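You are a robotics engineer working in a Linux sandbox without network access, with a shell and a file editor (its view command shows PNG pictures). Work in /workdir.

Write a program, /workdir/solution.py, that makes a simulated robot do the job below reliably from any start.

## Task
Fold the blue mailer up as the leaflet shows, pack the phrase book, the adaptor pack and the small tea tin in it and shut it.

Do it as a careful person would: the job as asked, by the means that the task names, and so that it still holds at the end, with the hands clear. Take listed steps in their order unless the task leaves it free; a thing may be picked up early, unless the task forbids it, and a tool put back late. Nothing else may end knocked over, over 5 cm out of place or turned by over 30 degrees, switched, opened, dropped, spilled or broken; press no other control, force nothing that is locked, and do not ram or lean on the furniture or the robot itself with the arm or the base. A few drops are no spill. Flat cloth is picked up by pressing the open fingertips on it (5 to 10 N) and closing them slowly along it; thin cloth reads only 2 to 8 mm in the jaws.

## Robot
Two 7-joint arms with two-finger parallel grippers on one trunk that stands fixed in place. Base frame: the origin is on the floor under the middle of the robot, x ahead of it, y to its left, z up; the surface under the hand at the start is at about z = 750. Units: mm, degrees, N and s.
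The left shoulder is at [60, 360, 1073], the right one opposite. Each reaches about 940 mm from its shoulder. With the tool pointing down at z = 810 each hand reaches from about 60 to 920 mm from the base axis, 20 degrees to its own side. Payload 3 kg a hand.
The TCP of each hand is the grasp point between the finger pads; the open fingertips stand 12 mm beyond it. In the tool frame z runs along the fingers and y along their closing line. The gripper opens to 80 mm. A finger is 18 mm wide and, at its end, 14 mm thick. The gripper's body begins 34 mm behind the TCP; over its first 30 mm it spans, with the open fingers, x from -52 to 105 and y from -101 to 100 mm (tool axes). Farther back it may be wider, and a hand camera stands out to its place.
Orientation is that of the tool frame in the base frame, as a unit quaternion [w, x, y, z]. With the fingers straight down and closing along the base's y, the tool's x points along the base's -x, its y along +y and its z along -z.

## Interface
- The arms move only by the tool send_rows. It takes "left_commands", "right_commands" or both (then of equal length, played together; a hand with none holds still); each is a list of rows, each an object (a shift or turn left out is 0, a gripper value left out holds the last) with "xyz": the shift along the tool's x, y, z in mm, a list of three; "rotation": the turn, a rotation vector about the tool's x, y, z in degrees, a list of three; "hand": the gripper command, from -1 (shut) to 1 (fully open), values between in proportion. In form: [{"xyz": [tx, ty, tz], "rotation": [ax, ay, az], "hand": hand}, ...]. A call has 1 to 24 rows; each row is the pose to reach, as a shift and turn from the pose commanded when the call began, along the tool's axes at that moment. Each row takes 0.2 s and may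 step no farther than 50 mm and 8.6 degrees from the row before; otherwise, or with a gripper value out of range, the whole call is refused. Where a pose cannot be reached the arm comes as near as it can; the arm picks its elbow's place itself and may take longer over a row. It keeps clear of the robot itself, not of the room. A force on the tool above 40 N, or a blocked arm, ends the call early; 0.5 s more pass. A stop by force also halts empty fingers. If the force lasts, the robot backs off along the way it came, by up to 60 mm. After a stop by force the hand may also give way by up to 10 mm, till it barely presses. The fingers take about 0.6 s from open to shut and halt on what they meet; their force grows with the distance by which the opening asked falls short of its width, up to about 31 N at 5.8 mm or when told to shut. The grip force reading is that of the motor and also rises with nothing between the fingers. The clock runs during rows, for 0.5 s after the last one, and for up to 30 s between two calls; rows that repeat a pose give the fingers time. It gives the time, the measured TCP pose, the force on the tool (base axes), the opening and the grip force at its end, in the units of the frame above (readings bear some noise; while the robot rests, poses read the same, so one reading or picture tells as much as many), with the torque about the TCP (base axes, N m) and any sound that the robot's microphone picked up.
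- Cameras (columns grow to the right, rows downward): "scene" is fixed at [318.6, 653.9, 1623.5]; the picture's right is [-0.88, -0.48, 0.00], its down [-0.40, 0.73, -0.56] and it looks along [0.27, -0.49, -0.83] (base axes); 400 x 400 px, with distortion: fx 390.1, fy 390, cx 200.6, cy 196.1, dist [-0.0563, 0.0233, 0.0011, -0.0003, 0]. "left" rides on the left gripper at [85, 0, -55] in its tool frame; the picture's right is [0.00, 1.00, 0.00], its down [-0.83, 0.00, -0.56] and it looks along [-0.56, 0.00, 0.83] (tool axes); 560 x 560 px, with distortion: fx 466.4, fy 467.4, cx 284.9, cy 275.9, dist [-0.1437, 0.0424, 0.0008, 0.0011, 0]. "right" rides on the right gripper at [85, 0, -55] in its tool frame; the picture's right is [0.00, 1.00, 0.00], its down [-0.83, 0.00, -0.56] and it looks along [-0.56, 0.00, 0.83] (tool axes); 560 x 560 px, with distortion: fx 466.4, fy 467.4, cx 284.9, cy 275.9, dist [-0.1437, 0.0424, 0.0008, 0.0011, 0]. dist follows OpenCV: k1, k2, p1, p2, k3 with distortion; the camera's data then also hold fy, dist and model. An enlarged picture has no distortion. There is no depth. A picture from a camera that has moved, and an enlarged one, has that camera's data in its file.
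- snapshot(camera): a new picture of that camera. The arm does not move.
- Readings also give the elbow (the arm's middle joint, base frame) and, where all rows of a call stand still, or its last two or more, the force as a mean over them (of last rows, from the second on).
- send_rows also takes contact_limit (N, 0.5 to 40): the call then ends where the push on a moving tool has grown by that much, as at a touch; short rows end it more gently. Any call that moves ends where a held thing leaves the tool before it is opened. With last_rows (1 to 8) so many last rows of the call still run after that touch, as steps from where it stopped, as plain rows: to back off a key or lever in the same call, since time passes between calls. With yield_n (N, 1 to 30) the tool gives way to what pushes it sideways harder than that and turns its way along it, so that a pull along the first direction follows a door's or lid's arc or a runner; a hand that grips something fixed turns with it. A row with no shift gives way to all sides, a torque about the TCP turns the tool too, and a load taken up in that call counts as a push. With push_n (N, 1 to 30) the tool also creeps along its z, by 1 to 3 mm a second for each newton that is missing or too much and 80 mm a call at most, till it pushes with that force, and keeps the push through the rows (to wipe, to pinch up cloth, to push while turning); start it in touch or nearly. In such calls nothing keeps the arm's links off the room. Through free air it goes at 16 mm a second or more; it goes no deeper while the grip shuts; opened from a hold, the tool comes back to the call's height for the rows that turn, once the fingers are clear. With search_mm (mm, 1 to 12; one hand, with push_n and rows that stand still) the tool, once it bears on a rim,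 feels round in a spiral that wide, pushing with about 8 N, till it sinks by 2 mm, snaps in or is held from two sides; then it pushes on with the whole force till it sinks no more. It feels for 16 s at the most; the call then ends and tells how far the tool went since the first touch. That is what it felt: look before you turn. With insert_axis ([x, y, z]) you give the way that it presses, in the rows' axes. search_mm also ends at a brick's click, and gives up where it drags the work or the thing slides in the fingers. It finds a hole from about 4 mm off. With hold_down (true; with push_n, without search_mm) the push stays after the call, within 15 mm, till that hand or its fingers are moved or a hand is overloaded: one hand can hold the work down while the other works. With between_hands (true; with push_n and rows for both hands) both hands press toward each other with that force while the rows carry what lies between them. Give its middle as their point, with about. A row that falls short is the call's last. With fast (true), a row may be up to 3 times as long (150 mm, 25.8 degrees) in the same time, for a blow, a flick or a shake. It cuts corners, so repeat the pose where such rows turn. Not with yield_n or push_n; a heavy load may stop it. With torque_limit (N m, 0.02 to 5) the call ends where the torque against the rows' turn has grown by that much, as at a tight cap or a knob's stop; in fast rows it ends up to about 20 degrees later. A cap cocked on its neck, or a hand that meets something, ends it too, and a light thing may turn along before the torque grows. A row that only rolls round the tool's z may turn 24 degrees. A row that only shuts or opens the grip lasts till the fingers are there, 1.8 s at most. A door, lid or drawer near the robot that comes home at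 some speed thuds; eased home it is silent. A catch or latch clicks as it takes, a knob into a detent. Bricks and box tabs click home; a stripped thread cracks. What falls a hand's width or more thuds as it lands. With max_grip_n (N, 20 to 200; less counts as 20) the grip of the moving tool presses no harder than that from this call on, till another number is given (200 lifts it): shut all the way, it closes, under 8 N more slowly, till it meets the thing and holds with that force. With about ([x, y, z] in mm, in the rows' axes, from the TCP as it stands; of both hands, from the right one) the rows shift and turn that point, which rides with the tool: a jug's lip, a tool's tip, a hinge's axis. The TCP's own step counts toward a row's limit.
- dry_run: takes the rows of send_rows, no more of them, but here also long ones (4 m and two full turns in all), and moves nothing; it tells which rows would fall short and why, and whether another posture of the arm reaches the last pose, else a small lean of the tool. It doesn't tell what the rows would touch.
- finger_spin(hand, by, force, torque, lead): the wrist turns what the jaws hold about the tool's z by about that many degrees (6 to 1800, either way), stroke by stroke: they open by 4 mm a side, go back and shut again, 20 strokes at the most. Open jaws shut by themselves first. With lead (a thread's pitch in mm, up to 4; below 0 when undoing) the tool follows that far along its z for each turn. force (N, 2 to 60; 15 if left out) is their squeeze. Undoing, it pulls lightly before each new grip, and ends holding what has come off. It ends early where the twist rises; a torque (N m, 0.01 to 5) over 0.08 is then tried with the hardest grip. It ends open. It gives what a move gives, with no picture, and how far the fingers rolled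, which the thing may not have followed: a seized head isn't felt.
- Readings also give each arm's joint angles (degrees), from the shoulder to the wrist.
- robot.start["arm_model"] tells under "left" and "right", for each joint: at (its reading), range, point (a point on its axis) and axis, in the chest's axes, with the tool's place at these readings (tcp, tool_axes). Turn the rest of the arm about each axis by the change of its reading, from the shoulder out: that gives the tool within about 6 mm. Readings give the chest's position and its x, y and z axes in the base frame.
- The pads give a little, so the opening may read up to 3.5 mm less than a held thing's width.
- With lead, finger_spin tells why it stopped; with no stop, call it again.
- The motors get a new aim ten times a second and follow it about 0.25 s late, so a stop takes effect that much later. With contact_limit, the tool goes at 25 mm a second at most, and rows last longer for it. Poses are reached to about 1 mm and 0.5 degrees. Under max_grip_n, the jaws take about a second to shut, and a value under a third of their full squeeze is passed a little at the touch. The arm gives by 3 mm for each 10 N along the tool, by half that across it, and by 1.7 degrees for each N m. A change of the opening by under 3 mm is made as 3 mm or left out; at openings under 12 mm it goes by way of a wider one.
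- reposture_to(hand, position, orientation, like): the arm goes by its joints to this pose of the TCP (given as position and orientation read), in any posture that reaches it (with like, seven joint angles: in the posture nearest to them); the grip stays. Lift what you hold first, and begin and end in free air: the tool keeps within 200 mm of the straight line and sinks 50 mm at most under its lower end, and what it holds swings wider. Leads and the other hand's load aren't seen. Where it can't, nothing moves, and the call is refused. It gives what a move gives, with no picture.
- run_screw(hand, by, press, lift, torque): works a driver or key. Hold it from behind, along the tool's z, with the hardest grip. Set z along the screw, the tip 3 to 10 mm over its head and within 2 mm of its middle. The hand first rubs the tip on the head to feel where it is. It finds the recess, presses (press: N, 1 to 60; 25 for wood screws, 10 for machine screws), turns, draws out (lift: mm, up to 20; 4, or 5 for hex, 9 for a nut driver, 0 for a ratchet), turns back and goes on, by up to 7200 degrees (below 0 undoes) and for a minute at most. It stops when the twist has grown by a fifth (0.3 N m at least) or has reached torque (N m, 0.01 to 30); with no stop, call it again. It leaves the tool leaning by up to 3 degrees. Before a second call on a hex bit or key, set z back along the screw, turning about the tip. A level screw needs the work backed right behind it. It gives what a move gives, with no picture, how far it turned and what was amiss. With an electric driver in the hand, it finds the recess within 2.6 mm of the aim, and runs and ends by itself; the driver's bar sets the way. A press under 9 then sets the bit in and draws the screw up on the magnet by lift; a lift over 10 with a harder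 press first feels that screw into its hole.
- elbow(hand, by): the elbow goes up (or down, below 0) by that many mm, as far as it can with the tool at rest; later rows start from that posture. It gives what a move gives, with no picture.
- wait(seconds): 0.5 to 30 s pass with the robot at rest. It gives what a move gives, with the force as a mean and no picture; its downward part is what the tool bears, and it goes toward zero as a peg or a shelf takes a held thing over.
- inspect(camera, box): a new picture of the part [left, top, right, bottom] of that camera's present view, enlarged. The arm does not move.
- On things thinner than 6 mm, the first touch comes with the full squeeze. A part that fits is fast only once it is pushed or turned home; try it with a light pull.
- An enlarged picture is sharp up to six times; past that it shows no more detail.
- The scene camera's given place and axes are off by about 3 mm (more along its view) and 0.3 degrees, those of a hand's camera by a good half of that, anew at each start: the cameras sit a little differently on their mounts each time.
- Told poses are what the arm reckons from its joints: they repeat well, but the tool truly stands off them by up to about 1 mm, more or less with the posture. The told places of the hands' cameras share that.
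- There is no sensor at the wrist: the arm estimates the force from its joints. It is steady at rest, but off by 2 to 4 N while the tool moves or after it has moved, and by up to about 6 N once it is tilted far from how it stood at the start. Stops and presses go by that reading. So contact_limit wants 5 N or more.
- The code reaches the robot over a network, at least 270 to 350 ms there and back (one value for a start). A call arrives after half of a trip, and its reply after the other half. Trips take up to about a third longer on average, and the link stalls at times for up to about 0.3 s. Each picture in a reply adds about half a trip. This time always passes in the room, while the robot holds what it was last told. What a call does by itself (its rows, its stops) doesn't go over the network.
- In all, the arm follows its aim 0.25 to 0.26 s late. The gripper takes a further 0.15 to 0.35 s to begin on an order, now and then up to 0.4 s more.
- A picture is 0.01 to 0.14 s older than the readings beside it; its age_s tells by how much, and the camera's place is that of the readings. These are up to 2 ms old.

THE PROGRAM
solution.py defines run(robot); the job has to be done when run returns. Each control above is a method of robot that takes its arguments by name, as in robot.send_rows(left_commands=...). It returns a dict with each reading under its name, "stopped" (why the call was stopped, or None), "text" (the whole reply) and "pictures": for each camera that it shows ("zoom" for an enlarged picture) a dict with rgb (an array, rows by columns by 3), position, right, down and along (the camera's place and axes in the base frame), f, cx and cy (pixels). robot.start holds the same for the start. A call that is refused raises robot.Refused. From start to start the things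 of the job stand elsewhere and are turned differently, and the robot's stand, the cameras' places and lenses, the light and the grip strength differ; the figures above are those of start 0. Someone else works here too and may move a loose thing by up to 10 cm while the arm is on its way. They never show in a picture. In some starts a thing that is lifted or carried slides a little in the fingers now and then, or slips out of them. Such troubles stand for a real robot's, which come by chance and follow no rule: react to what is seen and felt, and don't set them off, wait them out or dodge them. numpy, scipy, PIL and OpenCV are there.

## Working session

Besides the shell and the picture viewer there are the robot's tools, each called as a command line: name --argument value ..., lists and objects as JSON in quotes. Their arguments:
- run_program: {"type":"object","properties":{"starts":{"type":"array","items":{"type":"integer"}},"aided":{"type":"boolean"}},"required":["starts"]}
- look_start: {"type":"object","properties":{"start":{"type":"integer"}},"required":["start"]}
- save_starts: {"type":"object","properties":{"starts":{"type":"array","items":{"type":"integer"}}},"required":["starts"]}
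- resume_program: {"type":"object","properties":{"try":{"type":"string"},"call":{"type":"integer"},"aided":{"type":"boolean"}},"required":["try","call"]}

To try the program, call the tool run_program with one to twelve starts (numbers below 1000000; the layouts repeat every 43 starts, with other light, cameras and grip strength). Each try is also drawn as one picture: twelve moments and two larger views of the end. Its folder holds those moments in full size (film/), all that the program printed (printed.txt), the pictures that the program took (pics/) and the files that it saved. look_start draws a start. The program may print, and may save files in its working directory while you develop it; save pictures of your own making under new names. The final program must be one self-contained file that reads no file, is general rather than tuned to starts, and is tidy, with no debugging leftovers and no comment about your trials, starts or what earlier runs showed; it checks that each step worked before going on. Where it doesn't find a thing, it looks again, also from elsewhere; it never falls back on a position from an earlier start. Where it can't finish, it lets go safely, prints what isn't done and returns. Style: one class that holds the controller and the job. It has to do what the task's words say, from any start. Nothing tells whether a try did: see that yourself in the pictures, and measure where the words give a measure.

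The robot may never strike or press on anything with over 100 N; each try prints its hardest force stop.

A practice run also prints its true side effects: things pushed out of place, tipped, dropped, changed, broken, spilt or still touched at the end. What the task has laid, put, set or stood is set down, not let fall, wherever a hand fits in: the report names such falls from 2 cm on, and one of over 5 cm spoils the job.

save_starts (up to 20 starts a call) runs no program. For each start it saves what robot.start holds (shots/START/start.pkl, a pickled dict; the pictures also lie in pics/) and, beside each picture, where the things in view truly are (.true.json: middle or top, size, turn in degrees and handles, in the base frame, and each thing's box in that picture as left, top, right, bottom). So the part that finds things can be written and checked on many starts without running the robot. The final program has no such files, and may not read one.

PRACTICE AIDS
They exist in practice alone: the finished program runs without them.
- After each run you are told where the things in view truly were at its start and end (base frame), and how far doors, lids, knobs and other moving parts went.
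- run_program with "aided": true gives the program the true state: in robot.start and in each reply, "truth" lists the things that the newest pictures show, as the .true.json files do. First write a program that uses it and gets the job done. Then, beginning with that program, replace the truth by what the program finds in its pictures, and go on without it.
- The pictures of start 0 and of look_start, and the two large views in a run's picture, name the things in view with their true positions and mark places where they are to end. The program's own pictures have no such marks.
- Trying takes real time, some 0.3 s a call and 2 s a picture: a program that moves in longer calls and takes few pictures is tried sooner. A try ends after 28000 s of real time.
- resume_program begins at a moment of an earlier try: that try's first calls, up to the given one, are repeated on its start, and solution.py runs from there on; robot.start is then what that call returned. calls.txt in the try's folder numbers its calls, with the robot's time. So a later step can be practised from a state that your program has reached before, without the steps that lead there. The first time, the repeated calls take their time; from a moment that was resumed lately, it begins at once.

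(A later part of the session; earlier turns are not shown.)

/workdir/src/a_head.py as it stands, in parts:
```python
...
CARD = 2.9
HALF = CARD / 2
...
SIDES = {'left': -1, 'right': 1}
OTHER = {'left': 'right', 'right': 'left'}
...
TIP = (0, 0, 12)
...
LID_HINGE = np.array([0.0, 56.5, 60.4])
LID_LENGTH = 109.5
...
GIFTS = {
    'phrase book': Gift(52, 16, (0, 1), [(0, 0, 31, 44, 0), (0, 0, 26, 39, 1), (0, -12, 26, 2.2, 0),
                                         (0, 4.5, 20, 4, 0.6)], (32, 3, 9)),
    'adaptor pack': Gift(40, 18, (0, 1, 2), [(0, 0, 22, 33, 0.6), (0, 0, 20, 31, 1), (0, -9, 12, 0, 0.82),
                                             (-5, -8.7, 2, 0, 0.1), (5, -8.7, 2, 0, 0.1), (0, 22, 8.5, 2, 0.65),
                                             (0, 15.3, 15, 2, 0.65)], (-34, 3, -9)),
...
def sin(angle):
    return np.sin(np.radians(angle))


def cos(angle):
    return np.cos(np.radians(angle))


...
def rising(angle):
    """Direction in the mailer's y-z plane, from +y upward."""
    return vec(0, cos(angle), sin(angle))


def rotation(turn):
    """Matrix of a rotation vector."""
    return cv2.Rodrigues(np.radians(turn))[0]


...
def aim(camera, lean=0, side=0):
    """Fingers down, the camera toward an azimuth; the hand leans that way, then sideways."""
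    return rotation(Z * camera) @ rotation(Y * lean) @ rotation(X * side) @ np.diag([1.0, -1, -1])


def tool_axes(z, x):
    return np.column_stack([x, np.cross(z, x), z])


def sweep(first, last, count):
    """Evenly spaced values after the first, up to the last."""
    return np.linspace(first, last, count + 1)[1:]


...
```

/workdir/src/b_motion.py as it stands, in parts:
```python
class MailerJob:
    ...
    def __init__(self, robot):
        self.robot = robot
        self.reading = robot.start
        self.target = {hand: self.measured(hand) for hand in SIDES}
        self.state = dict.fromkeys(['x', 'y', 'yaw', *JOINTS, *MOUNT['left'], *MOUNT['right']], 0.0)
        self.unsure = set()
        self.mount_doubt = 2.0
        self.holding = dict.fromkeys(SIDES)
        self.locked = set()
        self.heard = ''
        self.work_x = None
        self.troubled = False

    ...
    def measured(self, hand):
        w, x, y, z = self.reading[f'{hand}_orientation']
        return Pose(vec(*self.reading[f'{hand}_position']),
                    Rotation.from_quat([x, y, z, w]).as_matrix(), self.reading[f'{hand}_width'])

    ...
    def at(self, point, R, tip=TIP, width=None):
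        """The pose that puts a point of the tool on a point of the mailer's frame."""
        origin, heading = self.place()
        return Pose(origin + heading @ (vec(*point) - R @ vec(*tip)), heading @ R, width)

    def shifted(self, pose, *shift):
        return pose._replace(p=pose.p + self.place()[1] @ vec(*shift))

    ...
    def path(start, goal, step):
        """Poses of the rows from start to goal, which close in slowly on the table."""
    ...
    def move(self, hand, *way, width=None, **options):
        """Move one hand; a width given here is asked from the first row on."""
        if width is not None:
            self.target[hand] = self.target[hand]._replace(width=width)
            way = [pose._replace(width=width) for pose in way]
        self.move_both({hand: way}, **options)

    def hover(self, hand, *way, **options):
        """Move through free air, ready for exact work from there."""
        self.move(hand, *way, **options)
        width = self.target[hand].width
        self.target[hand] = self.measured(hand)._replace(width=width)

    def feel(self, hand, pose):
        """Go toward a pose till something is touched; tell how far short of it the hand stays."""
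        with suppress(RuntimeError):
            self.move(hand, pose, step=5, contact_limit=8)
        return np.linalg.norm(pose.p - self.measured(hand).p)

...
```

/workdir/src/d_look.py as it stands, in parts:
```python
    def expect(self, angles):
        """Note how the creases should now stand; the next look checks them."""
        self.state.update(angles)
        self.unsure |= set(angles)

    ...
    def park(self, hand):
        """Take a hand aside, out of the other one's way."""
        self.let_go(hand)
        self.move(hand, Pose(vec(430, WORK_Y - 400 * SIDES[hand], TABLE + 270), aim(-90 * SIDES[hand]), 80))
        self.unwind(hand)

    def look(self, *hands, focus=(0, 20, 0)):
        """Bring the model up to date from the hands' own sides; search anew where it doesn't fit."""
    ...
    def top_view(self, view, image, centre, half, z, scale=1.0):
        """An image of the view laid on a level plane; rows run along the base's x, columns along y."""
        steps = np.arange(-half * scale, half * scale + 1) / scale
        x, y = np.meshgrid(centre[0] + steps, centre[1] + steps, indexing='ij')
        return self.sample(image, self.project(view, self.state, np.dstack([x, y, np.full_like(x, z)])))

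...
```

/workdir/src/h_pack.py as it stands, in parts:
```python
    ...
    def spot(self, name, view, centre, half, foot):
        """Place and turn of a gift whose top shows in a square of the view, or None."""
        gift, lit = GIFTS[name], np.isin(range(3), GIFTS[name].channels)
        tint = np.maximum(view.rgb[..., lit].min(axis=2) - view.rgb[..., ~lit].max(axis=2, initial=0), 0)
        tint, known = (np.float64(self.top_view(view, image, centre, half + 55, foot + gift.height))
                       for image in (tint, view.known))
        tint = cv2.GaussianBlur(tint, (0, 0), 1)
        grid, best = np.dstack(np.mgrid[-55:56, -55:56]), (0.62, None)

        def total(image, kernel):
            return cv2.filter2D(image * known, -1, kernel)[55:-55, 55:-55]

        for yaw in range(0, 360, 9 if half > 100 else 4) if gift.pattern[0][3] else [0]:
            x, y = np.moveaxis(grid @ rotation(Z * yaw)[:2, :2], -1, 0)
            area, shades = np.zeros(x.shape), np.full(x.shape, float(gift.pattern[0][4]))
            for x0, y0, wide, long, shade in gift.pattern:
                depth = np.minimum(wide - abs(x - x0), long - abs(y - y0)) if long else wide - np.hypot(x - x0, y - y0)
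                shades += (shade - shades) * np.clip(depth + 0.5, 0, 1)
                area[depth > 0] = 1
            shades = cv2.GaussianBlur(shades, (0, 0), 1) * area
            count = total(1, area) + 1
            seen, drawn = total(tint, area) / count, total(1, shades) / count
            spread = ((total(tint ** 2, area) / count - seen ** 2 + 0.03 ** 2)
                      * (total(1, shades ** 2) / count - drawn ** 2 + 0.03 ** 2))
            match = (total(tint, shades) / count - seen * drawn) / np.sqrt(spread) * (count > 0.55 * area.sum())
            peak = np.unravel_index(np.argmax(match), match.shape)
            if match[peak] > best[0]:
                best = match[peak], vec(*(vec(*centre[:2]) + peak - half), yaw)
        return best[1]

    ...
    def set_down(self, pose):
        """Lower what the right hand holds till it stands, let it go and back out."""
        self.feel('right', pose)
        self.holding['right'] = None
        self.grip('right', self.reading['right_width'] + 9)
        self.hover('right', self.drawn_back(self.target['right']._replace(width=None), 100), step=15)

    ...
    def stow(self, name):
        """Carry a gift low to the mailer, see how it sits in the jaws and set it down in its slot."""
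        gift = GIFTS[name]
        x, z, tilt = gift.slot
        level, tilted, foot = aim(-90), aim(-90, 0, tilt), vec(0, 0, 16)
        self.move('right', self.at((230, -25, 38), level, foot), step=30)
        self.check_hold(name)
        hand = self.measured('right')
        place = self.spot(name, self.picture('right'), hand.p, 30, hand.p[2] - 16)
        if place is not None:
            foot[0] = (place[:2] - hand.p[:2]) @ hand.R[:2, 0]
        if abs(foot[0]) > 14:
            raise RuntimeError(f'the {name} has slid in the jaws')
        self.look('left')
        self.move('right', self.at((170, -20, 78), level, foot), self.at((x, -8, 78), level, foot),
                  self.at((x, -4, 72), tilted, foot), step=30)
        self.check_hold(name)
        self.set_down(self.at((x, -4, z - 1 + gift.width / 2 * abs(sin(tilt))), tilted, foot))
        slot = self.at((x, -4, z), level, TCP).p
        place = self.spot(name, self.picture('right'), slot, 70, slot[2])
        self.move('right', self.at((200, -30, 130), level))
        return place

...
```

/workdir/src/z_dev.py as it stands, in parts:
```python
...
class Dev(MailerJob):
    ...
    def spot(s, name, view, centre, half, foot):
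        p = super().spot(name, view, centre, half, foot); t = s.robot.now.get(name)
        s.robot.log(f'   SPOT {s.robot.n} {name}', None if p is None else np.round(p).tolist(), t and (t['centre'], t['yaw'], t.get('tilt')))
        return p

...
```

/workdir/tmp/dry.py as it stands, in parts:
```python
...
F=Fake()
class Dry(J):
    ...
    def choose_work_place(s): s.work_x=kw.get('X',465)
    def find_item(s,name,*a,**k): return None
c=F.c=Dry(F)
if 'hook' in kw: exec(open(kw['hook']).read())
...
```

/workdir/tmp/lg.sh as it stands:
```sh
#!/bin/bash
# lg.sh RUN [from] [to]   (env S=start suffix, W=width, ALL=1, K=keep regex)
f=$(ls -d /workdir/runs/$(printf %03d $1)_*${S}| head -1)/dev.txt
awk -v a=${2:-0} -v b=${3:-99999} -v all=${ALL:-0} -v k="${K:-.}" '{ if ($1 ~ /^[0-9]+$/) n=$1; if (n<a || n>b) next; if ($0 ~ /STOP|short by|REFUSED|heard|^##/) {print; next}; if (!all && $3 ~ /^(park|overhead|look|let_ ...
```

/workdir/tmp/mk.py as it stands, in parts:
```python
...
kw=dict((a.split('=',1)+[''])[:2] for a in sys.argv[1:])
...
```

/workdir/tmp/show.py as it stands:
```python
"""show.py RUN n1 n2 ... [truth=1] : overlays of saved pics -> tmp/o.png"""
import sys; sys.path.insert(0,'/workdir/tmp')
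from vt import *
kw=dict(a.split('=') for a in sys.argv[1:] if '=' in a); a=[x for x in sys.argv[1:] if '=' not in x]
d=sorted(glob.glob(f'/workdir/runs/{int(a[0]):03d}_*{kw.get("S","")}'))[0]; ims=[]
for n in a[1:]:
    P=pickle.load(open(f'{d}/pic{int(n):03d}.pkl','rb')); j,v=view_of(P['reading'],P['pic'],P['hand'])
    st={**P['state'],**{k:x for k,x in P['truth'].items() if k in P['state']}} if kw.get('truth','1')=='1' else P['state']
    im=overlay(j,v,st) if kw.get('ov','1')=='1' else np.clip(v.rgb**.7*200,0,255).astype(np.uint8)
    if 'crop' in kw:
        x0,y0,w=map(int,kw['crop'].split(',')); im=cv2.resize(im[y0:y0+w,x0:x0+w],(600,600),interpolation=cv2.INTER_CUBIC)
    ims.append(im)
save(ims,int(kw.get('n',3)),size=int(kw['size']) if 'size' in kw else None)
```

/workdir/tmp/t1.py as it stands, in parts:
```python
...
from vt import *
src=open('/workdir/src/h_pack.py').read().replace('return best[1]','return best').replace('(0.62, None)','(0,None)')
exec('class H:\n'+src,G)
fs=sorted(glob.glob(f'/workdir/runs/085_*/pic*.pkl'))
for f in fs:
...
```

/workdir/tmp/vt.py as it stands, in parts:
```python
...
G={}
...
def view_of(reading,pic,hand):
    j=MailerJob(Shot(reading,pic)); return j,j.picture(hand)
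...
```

resume_program --try "084_start27" --call 318 --aided true

```text
start 27: the program crashed; ended at 710 s after 0 calls; force stops 0; side effects: gift box front is still touched; picture: runs/086_start27/film.png
truly, at the start (base frame, mm): blue mailer middle [538.0, -7.0, 751.0], turned -91.0 degrees; phrase book middle [520.0, -345.0, 762.0], turned 121.0 degrees; blue mailer inside top [542.0, -7.0, 753.0], turned -91.0 degrees; adaptor pack middle [604.0, -299.0, 763.0], turned 114.0 degrees; small tea tin middle [676.0, -260.0, 762.0], turned 118.0 degrees; gift tray middle [589.0, -308.0, 754.0], turned 118.0 degrees; blue mailer right inner wall middle [533.0, -194.0, 751.0], turned to 0.0 degrees (shut 90.0, open 0.0); blue mailer left outer wall middle [541.0, 115.0, 751.0], turned to -0.0 degrees (shut 90.0, open 0.0); blue mailer right wall top middle [534.0, -162.0, 751.0], turned to 0.0 degrees (shut 90.0, open 0.0); blue mailer left back ear middle [625.0, 105.0, 751.0], turned to 0.0 degrees (shut 90.0, open 0.0); blue mailer left wall top middle [541.0, 147.0, 751.0], turned to 0.0 degrees (shut 90.0, open 0.0); blue mailer left inner wall middle [542.0, 179.0, 751.0], turned to 0.0 degrees (shut 90.0, open 0.0); blue mailer right front ear middle [451.0, -120.0, 751.0], turned to -0.0 degrees (shut 90.0, open 0.0); blue mailer left front ear middle [456.0, 110.0, 751.0], turned to -0.0 degrees (shut 90.0, open 0.0); blue mailer right outer wall middle [535.0, -130.0, 751.0], turned to -0.0 degrees (shut 90.0, open 0.0); blue mailer back wall middle [623.0, -10.0, 751.0], turned to -0.0 degrees (shut 90.0, open 0.0)
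truly, at the end (base frame, mm): blue mailer middle [463.0, 204.0, 752.0], turned -83.0 degrees; phrase book middle [520.0, -345.0, 762.0], turned 121.0 degrees; blue mailer inside top [467.0, 205.0, 753.0], turned -83.0 degrees; adaptor pack middle [604.0, -299.0, 763.0], turned 114.0 degrees; small tea tin middle [676.0, -260.0, 762.0], turned 118.0 degrees; blue mailer front wall middle [407.0, 197.0, 780.0], turned to 89.7 degrees (shut 90.0, open 0.0); blue mailer right inner wall middle [474.0, 119.0, 781.0], turned to 91.7 degrees (shut 90.0, open 0.0); blue mailer right wall top middle [474.0, 115.0, 810.0], turned to 87.6 degrees (shut 90.0, open 0.0); blue mailer right outer wall middle [475.0, 112.0, 781.0], turned to 89.5 degrees (shut 90.0, open 0.0); blue mailer back wall middle [519.0, 211.0, 781.0], turned to 90.6 degrees (shut 90.0, open 0.0); blue mailer left inner wall middle [453.0, 290.0, 781.0], turned to 91.8 degrees (shut 90.0, open 0.0); blue mailer left wall top middle [452.0, 294.0, 810.0], turned to 87.5 degrees (shut 90.0, open 0.0); blue mailer left outer wall middle [452.0, 297.0, 781.0], turned to 89.5 degrees (shut 90.0, open 0.0); blue mailer right lid wing middle [539.0, 122.0, 868.0], turned to 64.0 degrees (shut 90.0, open 0.0); blue mailer lid middle [544.0, 214.0, 858.0], turned to -28.9 degrees (shut 90.0, open 0.0); blue mailer left back ear middle [483.0, 298.0, 779.0], turned to 89.5 degrees (shut 90.0, open 0.0)
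truly, parts that move: blue mailer right inner wall turns from 90 (shut) to 0 (open) degrees: 0 at the start, 0 to 104.5 on the way, 91.7 at the end; blue mailer left outer wall turns from 90 (shut) to 0 (open) degrees: -0 at the start, -0.2 to 90.4 on the way, 89.5 at the end; blue mailer right wall top turns from 90 (shut) to 0 (open) degrees: 0 at the start, 0 to 98.6 on the way, 87.6 at the end; blue mailer left back ear turns from 90 (shut) to 0 (open) degrees: 0 at the start, 0 to 90 on the way, 89.5 at the end; blue mailer left wall top turns from 90 (shut) to 0 (open) degrees: 0 at the start, 0 to 96.8 on the way, 87.5 at the end; blue mailer left inner wall turns from 90 (shut) to 0 (open) degrees: 0 at the start, -1.4 to 110.3 on the way, 91.8 at the end; blue mailer right front ear turns from 90 (shut) to 0 (open) degrees: -0 at the start, -0.8 to 143.7 on the way, 89.5 at the end; blue mailer left front ear turns from 90 (shut) to 0 (open) degrees: -0 at the start, -0 to 107.2 on the way, 89.5 at the end
calls 318 time 0
Traceback (most recent call last):
  File "solution.py", line 1488, in run
    HOOK(job) if HOOK else job.run()
                           ~~~~~~~^^
  File "solution.py", line 1359, in run
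    if not self.ensure(*goal):
           ~~~~~~~~~~~^^^^^^^
  File "solution.py", line 1304, in ensure
    if done():
       ~~~~^^
  File "solution.py", line 1352, in <lambda>
    yield f'pack the {name}', lambda: name in self.packed, lambda: self.pack(name), 8
                                              ^^^^^^^^^^^
AttributeError: 'Dev' object has no attribute 'packed'. Did you mean: 'locked'?
```

```bash
cd /workdir; grep -n "self.locked = set()" src/*; sed -i 's/^        self.locked = set()$/        self.locked = set()\n        self.packed = set()\n        self.taken_at = None/' src/b_motion.py
python - <<'E'
p='/workdir/tmp/dry.py'; s=open(p).read()
s=s.replace("""    def find_item(s,name,*a,**k): return None
""","""    def spot(s,name,view,centre,half,foot):
        if half==30: return None
        return np.array([*centre[:2],0]) if half==70 else np.array(kw.get('item',(600,-280,60.)))
    def check_hold(s,name): pass
""")
open(p,'w').write(s)
E
python tmp/dry.py X=465 arm=25 lim=2 "only=('pack','lock_side')" | cut -c1-220; python tmp/mk.py from=84:318 goal="pack the phrase book" until="set the wings"
```

```text
src/b_motion.py:12:        self.locked = set()
hold_back_wall:724<lock_side:982 r.block/rlw:-10@5
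hold_back_wall:725<lock_side:982 r.block/rlw:-10@0
hold_back_wall:726<lock_side:982 r.block/rlw:-7@0 r.tip-/rbe:-6@3 r.up-/rbe:-8@5
The mailer is folded, packed and shut.
time 764 calls 300
resume 084_start27 call 318 pack the phrase book
```

resume_program --try "084_start27" --call 318 --aided true

```text
start 27: the program ran to its end; ended at 848 s after 71 calls; force stops 0; side effects: none; picture: runs/087_start27/film.png
truly, at the start (base frame, mm): blue mailer middle [538.0, -7.0, 751.0], turned -91.0 degrees; phrase book middle [520.0, -345.0, 762.0], turned 121.0 degrees; blue mailer inside top [542.0, -7.0, 753.0], turned -91.0 degrees; adaptor pack middle [604.0, -299.0, 763.0], turned 114.0 degrees; small tea tin middle [676.0, -260.0, 762.0], turned 118.0 degrees; gift tray middle [589.0, -308.0, 754.0], turned 118.0 degrees; blue mailer right inner wall middle [533.0, -194.0, 751.0], turned to 0.0 degrees (shut 90.0, open 0.0); blue mailer left outer wall middle [541.0, 115.0, 751.0], turned to -0.0 degrees (shut 90.0, open 0.0); blue mailer right wall top middle [534.0, -162.0, 751.0], turned to 0.0 degrees (shut 90.0, open 0.0); blue mailer left back ear middle [625.0, 105.0, 751.0], turned to 0.0 degrees (shut 90.0, open 0.0); blue mailer left wall top middle [541.0, 147.0, 751.0], turned to 0.0 degrees (shut 90.0, open 0.0); blue mailer left inner wall middle [542.0, 179.0, 751.0], turned to 0.0 degrees (shut 90.0, open 0.0); blue mailer right front ear middle [451.0, -120.0, 751.0], turned to -0.0 degrees (shut 90.0, open 0.0); blue mailer left front ear middle [456.0, 110.0, 751.0], turned to -0.0 degrees (shut 90.0, open 0.0); blue mailer right outer wall middle [535.0, -130.0, 751.0], turned to -0.0 degrees (shut 90.0, open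 0.0); blue mailer back wall middle [623.0, -10.0, 751.0], turned to -0.0 degrees (shut 90.0, open 0.0)
truly, at the end (base frame, mm): blue mailer middle [464.0, 203.0, 751.0], turned -83.0 degrees; phrase book middle [464.0, 171.0, 761.0], turned 97.0 degrees; blue mailer inside top [468.0, 204.0, 753.0], turned -83.0 degrees; adaptor pack middle [458.0, 237.0, 762.0], turned 96.0 degrees; small tea tin middle [461.0, 176.0, 777.0], turned 125.0 degrees; blue mailer right wall top middle [475.0, 114.0, 810.0], turned to 87.6 degrees (shut 90.0, open 0.0); blue mailer right lid wing middle [540.0, 121.0, 868.0], turned to 64.0 degrees (shut 90.0, open 0.0); blue mailer right outer wall middle [475.0, 110.0, 781.0], turned to 89.5 degrees (shut 90.0, open 0.0); blue mailer right front ear middle [443.0, 110.0, 779.0], turned to 89.5 degrees (shut 90.0, open 0.0); blue mailer right inner wall middle [474.0, 117.0, 781.0], turned to 91.7 degrees (shut 90.0, open 0.0); blue mailer right back ear middle [506.0, 118.0, 779.0], turned to 89.5 degrees (shut 90.0, open 0.0); blue mailer left lid wing middle [518.0, 302.0, 868.0], turned to 63.6 degrees (shut 90.0, open 0.0); blue mailer tuck flap middle [554.0, 214.0, 924.0], turned to 71.5 degrees (shut 90.0, open 0.0); blue mailer left wall top middle [453.0, 293.0, 810.0], turned to 87.5 degrees (shut 90.0, open 0.0); blue mailer front wall middle [407.0, 196.0, 780.0], turned to 89.7 degrees (shut 90.0, open 0.0); blue mailer lid middle [545.0, 213.0, 858.0], turned to -29.1 degrees (shut 90.0, open 0.0)
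truly, parts that move: blue mailer right inner wall turns from 90 (shut) to 0 (open) degrees: 0 at the start, 0 to 91.7 on the way, 91.7 at the end; blue mailer left outer wall turns from 90 (shut) to 0 (open) degrees: -0 at the start, -0 to 89.5 on the way, 89.5 at the end; blue mailer right wall top turns from 90 (shut) to 0 (open) degrees: 0 at the start, 0 to 87.6 on the way, 87.6 at the end; blue mailer left back ear turns from 90 (shut) to 0 (open) degrees: 0 at the start, 0 to 89.5 on the way, 89.5 at the end; blue mailer left wall top turns from 90 (shut) to 0 (open) degrees: 0 at the start, 0 to 87.5 on the way, 87.5 at the end; blue mailer left inner wall turns from 90 (shut) to 0 (open) degrees: 0 at the start, 0 to 91.8 on the way, 91.8 at the end; blue mailer right front ear turns from 90 (shut) to 0 (open) degrees: -0 at the start, -0 to 89.5 on the way, 89.5 at the end; blue mailer left front ear turns from 90 (shut) to 0 (open) degrees: -0 at the start, -0 to 89.5 on the way, 89.5 at the end
calls 389 time 848.2
```

```bash
cd /workdir; W=150 K="SPOT|FIT|feel|grip|stow" tmp/lg.sh 87 | sed 's/|.*STOP/STOP/; s/| .*//' | cut -c1-130; python tmp/show.py 87 $(grep SPOT runs/087*/dev.txt | awk '{print $2}' | sed -n '3p;4p;12p') ov=0 size=400
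```

```text
## pack the phrase book after call 318 26,-16,-34,139,2,55,-98 68,36,-11,115,45,22,-79
320 712s grip:296<let_go:629 R1 e0,0,0 F0,0,-1 w24.8 g0 
 FIT 324 l share 0.80 -1.2,-0.2,0.5
 SPOT 326 phrase book [520.0, -345.0, 126.0] ([520.0, -345.0, 762.0], 121.0, 0)
 SPOT 328 phrase book [519.0, -344.0, 120.0] ([520.0, -345.0, 762.0], 121.0, 0)
330 734s feel:282<pick:1218 R6 e0,-1,0 F0,1,1 w74.0 g0 
331 737s grip:296<pick:1221 R1 e0,-1,0 F0,1,1 w51.6 g17 
333 741s stow:1252<pack:1276 R11 e0,0,0 F0,0,-1 w51.6 g17 
 SPOT 334 phrase book None ([469.0, -26.0, 796.0], 99.0, 0)
 FIT 337 l share 0.80 -1.1,-0.2,0.4
338 749s stow:1261<pack:1276 R10 e1,0,1 F0,1,0 w51.6 g18 
339 753s feel:282<set_down:1232 R14 e0,0,1 F-1,1,2 w51.6 g18 STOP row 14 (right hand): the force on the tool changed by 
340 754s grip:296<set_down:1234 R1 e0,0,0 F-1,1,2 w60.6 g0 
341 757s set_down:1235<stow:1264 R7 e1,0,0 F0,2,0 w60.6 g0 
 SPOT 342 phrase book [464.0, 175.0, 100.0] ([464.0, 174.0, 761.0], 98.0, 0)
343 761s stow:1267<pack:1276 R5 e0,0,0 F-1,1,-1 w60.6 g0 
## pack the adaptor pack after call 343 25,-18,-33,146,0,51,-97 89,20,-46,129,24,39,17
 FIT 346 l share 0.79 -1.1,-0.1,0.5 rlw=61/64
 SPOT 349 adaptor pack [605.0, -299.0, 117.0] ([604.0, -299.0, 763.0], 114.0, 0)
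 SPOT 351 adaptor pack [604.0, -298.0, 116.0] ([604.0, -299.0, 763.0], 114.0, 0)
353 782s feel:282<pick:1218 R6 e0,0,0 F-2,1,1 w61.6 g0 
354 784s grip:296<pick:1221 R1 e1,0,0 F-2,0,2 w39.0 g17 
356 789s stow:1252<pack:1276 R11 e1,1,0 F0,1,0 w39.0 g17 
 SPOT 357 adaptor pack None ([469.0, -26.0, 796.0], 97.0, 1)
 FIT 360 l share 0.80 -0.9,-0.3,0.4 rlw=60/64
361 797s stow:1261<pack:1276 R12 e0,3,-1 F0,0,-1 w39.0 g16 
362 801s feel:282<set_down:1232 R14 e-1,2,1 F-1,0,0 w38.8 g18 STOP row 14 (right hand): the force on the tool changed by
363 802s grip:296<set_down:1234 R1 e1,1,0 F-1,0,0 w47.8 g0 
364 805s set_down:1235<stow:1264 R7 e1,0,0 F-1,0,-1 w47.8 g0 
 SPOT 365 adaptor pack [457.0, 237.0, 96.0] ([458.0, 237.0, 762.0], 96.0, 0)
366 809s stow:1267<pack:1276 R6 e0,-1,0 F-3,1,0 w47.8 g0 
## pack the small tea tin after call 366 25,-18,-33,146,0,50,-97 94,22,-51,129,28,40,15
 FIT 369 l share 0.80 -0.7,-0.8,0.4 rlw=59/64
 SPOT 372 small tea tin [679.0, -259.0, 0.0] ([676.0, -260.0, 762.0], 118.0, 0)
 SPOT 374 small tea tin [678.0, -259.0, 0.0] ([676.0, -260.0, 762.0], 118.0, 0)
376 825s feel:282<pick:1218 R6 e-1,0,0 F-1,1,1 w70.0 g0 
377 828s grip:296<pick:1221 R1 e-1,0,0 F-1,1,1 w46.8 g17 
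379 832s stow:1252<pack:1276 R11 e0,-1,-1 F0,2,-1 w46.8 g17 
 SPOT 380 small tea tin None ([466.0, -28.0, 796.0], 125.0, 0)
 FIT 383 l share 0.80 -0.8,-0.6,0.4 rlw=60/64
384 839s stow:1261<pack:1276 R9 e-1,-1,-1 F-2,0,0 w46.8 g17 
385 842s feel:282<set_down:1232 R11 e-1,-1,1 F0,0,4 w46.8 g17 
386 843s grip:296<set_down:1234 R1 e0,-2,-1 F-1,1,2 w55.8 g1 
387 846s set_down:1235<stow:1264 R7 e-1,-1,-1 F-1,1,0 w55.8 g0 
 SPOT 388 small tea tin [463.0, 177.0, 0.0] ([461.0, 176.0, 777.0], 125.0, 0)
389 848s stow:1267<pack:1276 R5 e0,0,0 F-2,1,0 w55.8 g0 
```

View /workdir/tmp/o.png

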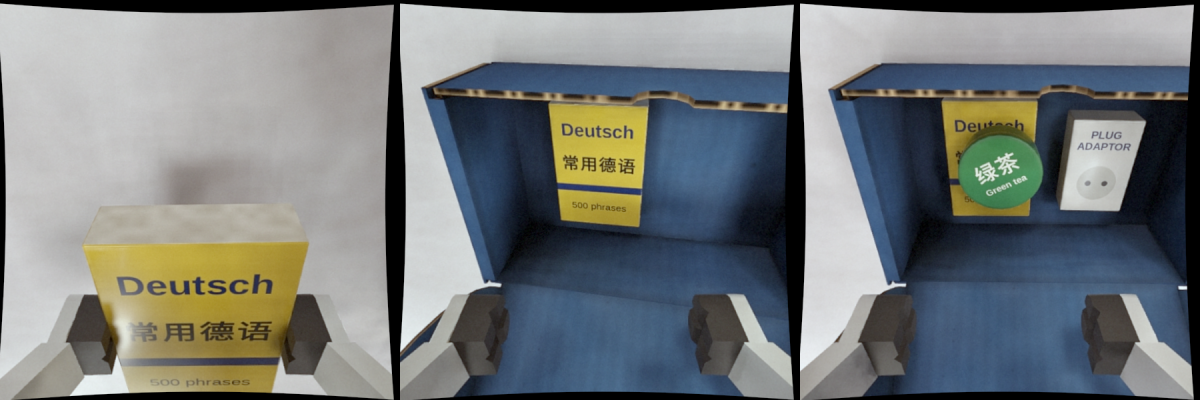

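```bash
cd /workdir; cat > tmp/t2.py <<'E'
import sys; sys.path.insert(0,'/workdir/tmp')
from vt import *
for c in ('0.55','0.4','0.3','0.2'):
  src=open('/workdir/src/h_pack.py').read().replace('return best[1]','return best').replace('(0.62, None)','(0,None)').replace('0.55 *',c+' *')
  exec('class H:\n'+src,G); out=[]
  for n,name in zip((334,357,380),GIFTS):
    P=pickle.load(open(f'/workdir/runs/087_start27/pic{n}.pkl','rb')); j,v=view_of(P['reading'],P['pic'],P['hand']); j.state.update(P['state']); t=P['truth'][name]; h=j.measured('right')
    sc,p=G['H'].spot(j,name,v,h.p,30,h.p[2]-16); out.append('%.2f %s'%(sc,None if p is None else np.round(p-(*t['centre'][:2],t['yaw']))))
  print(c,*out)
E
python tmp/t2.py
```

```text
0.55 0.58 [1. 2. 1.] 0.48 [ 1.  3. -1.] 0.58 [  -9.    0. -125.]
0.4 0.58 [1. 2. 1.] 0.64 [ 19.   4. 179.] 0.58 [  -9.    0. -125.]
0.3 0.58 [1. 2. 1.] 0.64 [ 19.   4. 179.] 0.58 [  -9.    0. -125.]
0.2 0.58 [1. 2. 1.] 0.64 [ 19.   4. 179.] 0.58 [  -9.    0. -125.]
```

```bash
cd /workdir; python - <<'E'
p='src/h_pack.py'; s=open(p).read()
i=s.index("        tint, known = (np.float64"); k=s.index("            peak = np.unravel")
s=s[:i]+'''        tint = np.float64(self.top_view(view, tint * view.known, centre, half + 55, foot + gift.height))
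        tint = cv2.GaussianBlur(tint, (0, 0), 1)
        grid, best = np.dstack(np.mgrid[-55:56, -55:56]), (0.62, None)

        def mean(image, weights):
            return cv2.filter2D(image, -1, weights / area.sum())[55:-55, 55:-55]

        for yaw in range(0, 360, 9 if half > 100 else 4) if gift.pattern[0][3] else [0]:
            x, y = np.moveaxis(grid @ rotation(Z * yaw)[:2, :2], -1, 0)
            area, shades = np.zeros(x.shape), np.full(x.shape, float(gift.pattern[0][4]))
            for x0, y0, wide, long, shade in gift.pattern:
                depth = np.minimum(wide - abs(x - x0), long - abs(y - y0)) if long else wide - np.hypot(x - x0, y - y0)
                shades += (shade - shades) * np.clip(depth + 0.5, 0, 1)
                area[depth > 0] = 1
            shades = cv2.GaussianBlur(shades, (0, 0), 1)
            shades = (shades - shades[area > 0].mean()) / shades[area > 0].std() * area
            match = mean(tint, shades) / np.sqrt(mean(tint ** 2, area) - mean(tint, area) ** 2 + 0.03 ** 2)
'''+s[k:]
s=s.replace('''        """Lower what the right hand holds till it stands, let it go and back out."""
        self.feel('right', pose)
''','''        """Lower what the right hand holds till it stands, let it go and back out."""
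        if self.feel('right', pose) > 30:
            raise RuntimeError('the gift has landed on an edge')
''')
i=s.index("        hand = self.measured('right')\n        place = self.spot"); k=s.index("        self.look('left')\n        self.move('right', self.at((170")
s=s[:i]+s[k:]
s=s.replace("Carry a gift low to the mailer, see how it sits in the jaws and set it down in its slot.","Carry a gift low to the mailer, set it down in its slot and see where it lies.")
open(p,'w').write(s)
E
cat > tmp/hk_close.py <<'E'
def go():
    c.work_x=kw.get('X',465); c.locked={'left','right'}; c.packed=set(G['GIFTS'])
    c.state.update(x=c.work_x,y=kw.get('Y',210),yaw=kw.get('yaw',-90),front=89,back=90,lid=-29,tuck=72,**{f'{h} {p}':90 for h in c.locked for p in G['SIDE_PARTS']},**{'left wing':64,'right wing':64})
    c.look('left','right')
    for f in kw.get('f',('set_wings','shut')): getattr(c,f)()
c.run=go
E
for y in "-90 210" "-60 150" "-30 150" "0 150"; do set -- $y; (echo "== $y"; python tmp/dry.py X=500 yaw=$1 Y=$2 arm=25 lim=2 "hook='tmp/hk_close.py'" | cut -c1-170) > tmp/d_$1.txt & done; wait; cat tmp/d_-90.txt tmp/d_-60.txt tmp/d_-30.txt tmp/d_0.txt
```

```text
== -90 210
set_wings:1104<go:5<<module>:76 lJ7:0@17 rJ7:0@17
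shut:1141<go:5<<module>:76 ARM blade/body:-66@10 ARM boss/body:-44@12
shut:1144<go:5<<module>:76 ARM boss/body:-43@0
shut:1146<go:5<<module>:76 ARM blade/l6:-34@0
shut:1146<go:5<<module>:76 ARM blade/l6:0@0 ARM boss/body:23@4
time 73 calls 26
== -60 150
set_wings:1099<go:5<<module>:76 rJ2:2@13 rREACH:-32@14
set_wings:1101<go:5<<module>:76 rJ2:0@10 rREACH:-31@1
set_wings:1102<go:5<<module>:76 rJ2:0@4 rREACH:-27@5
set_wings:1104<go:5<<module>:76 ARM body/body:-36@9 ARM fing/body:-51@12 ARM fing/fing:-20@15 lJ7:0@17 lREACH:-14@17 rJ2:0@4 rJ4:0@3 rREACH:-342@10
set_wings:1106<go:5<<module>:76 lJ7:3@0 rJ2:0@0 rREACH:-292@0
set_wings:1107<go:5<<module>:76 rJ2:0@0 rREACH:-196@1
set_wings:1109<go:5<<module>:76 lJ4:3@6 rJ2:0@0 rREACH:-426@7
look:549<set_wings:1110<go:5<<module>:76 rJ2:0@0 rREACH:-547@4
park:542<shut:1136<go:5<<module>:76 rJ2:0@0 rREACH:-563@4
shut:1141<go:5<<module>:76 ARM blade/body:-58@9 ARM boss/body:-49@10
shut:1144<go:5<<module>:76 ARM boss/body:-47@0
shut:1146<go:5<<module>:76 ARM boss/body:-33@0
shut:1146<go:5<<module>:76 ARM boss/body:17@0
shut:1146<go:5<<module>:76 rJ6:0@9 rREACH:-7@9
time 75 calls 26
== -30 150
set_wings:1099<go:5<<module>:76 lJ4:0@6 lREACH:-88@7
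set_wings:1099<go:5<<module>:76 rREACH:-175@16
set_wings:1101<go:5<<module>:76 rREACH:-170@0
set_wings:1102<go:5<<module>:76 rREACH:-140@6
set_wings:1104<go:5<<module>:76 lJ5:0@15 lJ7:0@14 lREACH:-83@17 rREACH:-128@0
set_wings:1106<go:5<<module>:76 lJ5:0@0 lREACH:-64@0 rREACH:-22@5
set_wings:1107<go:5<<module>:76 lJ4:0@7 lREACH:-42@9 rREACH:-60@9
set_wings:1109<go:5<<module>:76 lJ1:0@2 lJ4:0@0 lREACH:-179@1 rREACH:-66@0
look:549<set_wings:1110<go:5<<module>:76 lJ4:0@0 lREACH:-19@0
shut:1141<go:5<<module>:76 ARM blade/body:-57@9 ARM boss/body:-50@10
shut:1144<go:5<<module>:76 ARM boss/body:-47@0
shut:1146<go:5<<module>:76 ARM boss/body:-33@0
shut:1146<go:5<<module>:76 ARM boss/body:16@0
time 78 calls 26
== 0 150
set_wings:1099<go:5<<module>:76 lJ1:0@13 lJ2:0@15 lJ4:0@6 lREACH:-1038@16
set_wings:1099<go:5<<module>:76 rREACH:-291@19
set_wings:1101<go:5<<module>:76 lJ1:0@0 lREACH:-463@8 rREACH:-279@0
set_wings:1102<go:5<<module>:76 lJ1:0@0 lREACH:-455@5 rREACH:-233@5
set_wings:1104<go:5<<module>:76 ARM fing/body:22@3 lJ1:0@0 lJ7:0@14 lREACH:-433@0 rREACH:-227@0
set_wings:1106<go:5<<module>:76 lJ1:0@4 lJ7:0@0 lREACH:-144@5 rREACH:-121@5
set_wings:1107<go:5<<module>:76 lJ1:0@0 lJ7:0@2 lREACH:-150@9 rREACH:-181@9
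set_wings:1109<go:5<<module>:76 lJ3:0@0 lJ4:0@4 lREACH:-128@0 rREACH:-196@1
look:549<set_wings:1110<go:5<<module>:76 lJ1:0@2 lJ4:0@0 lREACH:-312@11 rJ2:0@4 rJ4:0@3 rREACH:-576@11
park:542<shut:1136<go:5<<module>:76 rJ2:0@0 rREACH:-578@1
shut:1137<go:5<<module>:76 lJ4:0@5 lREACH:-168@7
shut:1141<go:5<<module>:76 rJ2:0@0 rREACH:-557@0
shut:1144<go:5<<module>:76 rJ2:0@0 rREACH:-412@0
shut:1146<go:5<<module>:76 rJ2:0@0 rREACH:-398@0
shut:1146<go:5<<module>:76 rJ2:0@0 rREACH:-396@9
shut:1146<go:5<<module>:76 rJ2:0@0 rREACH:-409@9
shut:1147<go:5<<module>:76 rJ2:0@0 rREACH:-408@0
shut:1148<go:5<<module>:76 rJ2:0@0 rREACH:-391@0
shut:1149<go:5<<module>:76 rJ2:0@0 rREACH:-416@2
shut:1151<go:5<<module>:76 lJ4:0@5 lREACH:-143@7
look:549<shut:1152<go:5<<module>:76 lJ4:0@0 lREACH:-49@0 rJ2:0@0 rREACH:-530@11
time 82 calls 26
```

```bash
cd /workdir; cat > tmp/hk_shut.py <<'E'
globals().update({k:G[k] for k in 'aim rising sin cos tool_axes sweep LID_HINGE LID_LENGTH HALF CARD X TIP SIDES OTHER'.split()})
def go():
    self=c
    c.work_x=kw.get('X',465); c.locked={'left','right'}; c.packed=set(G['GIFTS'])
    c.state.update(x=c.work_x,y=kw.get('Y',210),yaw=kw.get('yaw',-90),front=89,back=90,lid=23,tuck=72,**{f'{h} {p}':90 for h in c.locked for p in G['SIDE_PARTS']},**{'left wing':95,'right wing':95})
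    c.look('left','right')
    B=kw.get('B','left'); H=OTHER[B]; s=SIDES[H]; lean=kw.get('lean',36); roll=kw.get('roll',0); out=kw.get('out',10); P0=kw.get('P0',270)
    def over(point,pointing,width):
        down=rising(pointing)
        return self.at(point+s*kw.get('xw',0)*X, tool_axes(down*cos(out)-s*X*sin(out), s*X*cos(out)+down*sin(out)), TIP, width)
    def astride(lid,tuck):
        half=(180-tuck)/2; width=56*sin(half)+CARD*cos(half); pointing=max(lid+180-half,P0)
        point=LID_HINGE+LID_LENGTH*rising(lid)+28*rising(lid+tuck)+HALF*rising(lid+tuck-90)
        return over(point+rising(pointing+90)*width/2,pointing,width)
    def backstop(gap,z):
        R=G['rotation'](G['Y']*-s*roll)@(aim(90,lean) if lean>0 else aim(-90,lean))
        return self.at((-s*kw.get('xb',15),58+gap,z),R,(-8.5*np.sign(lean),0,11),kw.get('w',60))
    self.park(H)
    self.hover(B,self.at((-s*150,130,200),aim(90+s*60 if lean>0 else -90-s*60,30*np.sign(lean))),backstop(40,120),backstop(10,40))
    self.move(B,backstop(.5,40),step=3)
    self.hover(H,self.shifted(astride(113,72),0,0,90),self.shifted(astride(113,72),0,0,15))
    st=np.array([(113,72),(136,88),(140,122),(165,122)])
    self.expect({'lid':90,'tuck':88})
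    for a,b in zip(st,st[1:]):
        self.move(H,*(astride(*x) for x in sweep(a,b,5)))
    print('   q',*(','.join('%.0f'%v for v in np.degrees(F.q[h])) for h in F.q))
c.run=go
E
cat > tmp/scan.sh <<'E'
#!/bin/bash
# scan.sh hook "args1" "args2" ...
h=$1; shift; i=0
for a in "$@"; do i=$((i+1)); (echo "== $a"; python /workdir/tmp/dry.py arm=25 lim=2 $a "hook='$h'" | grep -v ^time | sed 's/<<module>:[0-9]*//; s/<go:[0-9]*//' | cut -c1-170) > /workdir/tmp/d_$i.txt & [ $((i%2)) = 0 ] && wait; done; wait
for k in $(seq $i); do cat /workdir/tmp/d_$k.txt; done
E
chmod +x tmp/scan.sh; export OMP_NUM_THREADS=1 OPENBLAS_NUM_THREADS=1; time tmp/scan.sh tmp/hk_shut.py "roll=18 out=20 P0=295" "lean=-50 roll=15 out=20 P0=295 xb=25 xw=10" "B='right' roll=15" "B='right' roll=15 X=565" "B='right' roll=15 X=540 Y=120 P0=285" "B='right' roll=15 Y=120 P0=285"
```

```text
== roll=18 out=20 P0=295
go:21 ARM blade/body:-16@9
   q 11,36,-2,110,22,71,-192 81,40,-27,107,-108,13,71
== lean=-50 roll=15 out=20 P0=295 xb=25 xw=10
go:21 ARM blade/body:-4@9
   q 16,46,-9,96,21,90,-11 80,39,-26,108,-111,13,74
== B='right' roll=15
go:19 rREACH:-19@12
go:21 ARM body/boss:-3@11
go:25 ARM body/boss:10@0
go:25 lJ5:1@4
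   q 124,55,-70,158,163,32,-179 27,75,30,46,4,82,-145
== B='right' roll=15 X=565
go:19 rREACH:-94@12
go:20 rREACH:-74@0
go:25 ARM body/body:23@4
go:25 lJ6:0@2 lREACH:-135@4
   q 18,30,2,157,7,-33,-81 26,80,30,35,0,88,-147
== B='right' roll=15 X=540 Y=120 P0=285
go:19 rREACH:-26@12
go:20 rREACH:-6@0
go:21 ARM body/boss:-7@14
go:25 ARM body/boss:3@0
go:25 lJ6:0@3 lREACH:-82@4
   q 77,40,-42,154,2,-33,-44 23,81,27,33,4,93,-152
== B='right' roll=15 Y=120 P0=285
go:21 ARM body/boss:-13@14
go:25 ARM body/boss:-2@0
go:25 lJ6:0@2 lREACH:-99@4
   q 100,46,-54,165,1,-33,-27 23,58,19,75,16,72,-157
real	0m6.248s
user	0m11.761s
sys	0m0.278s
```

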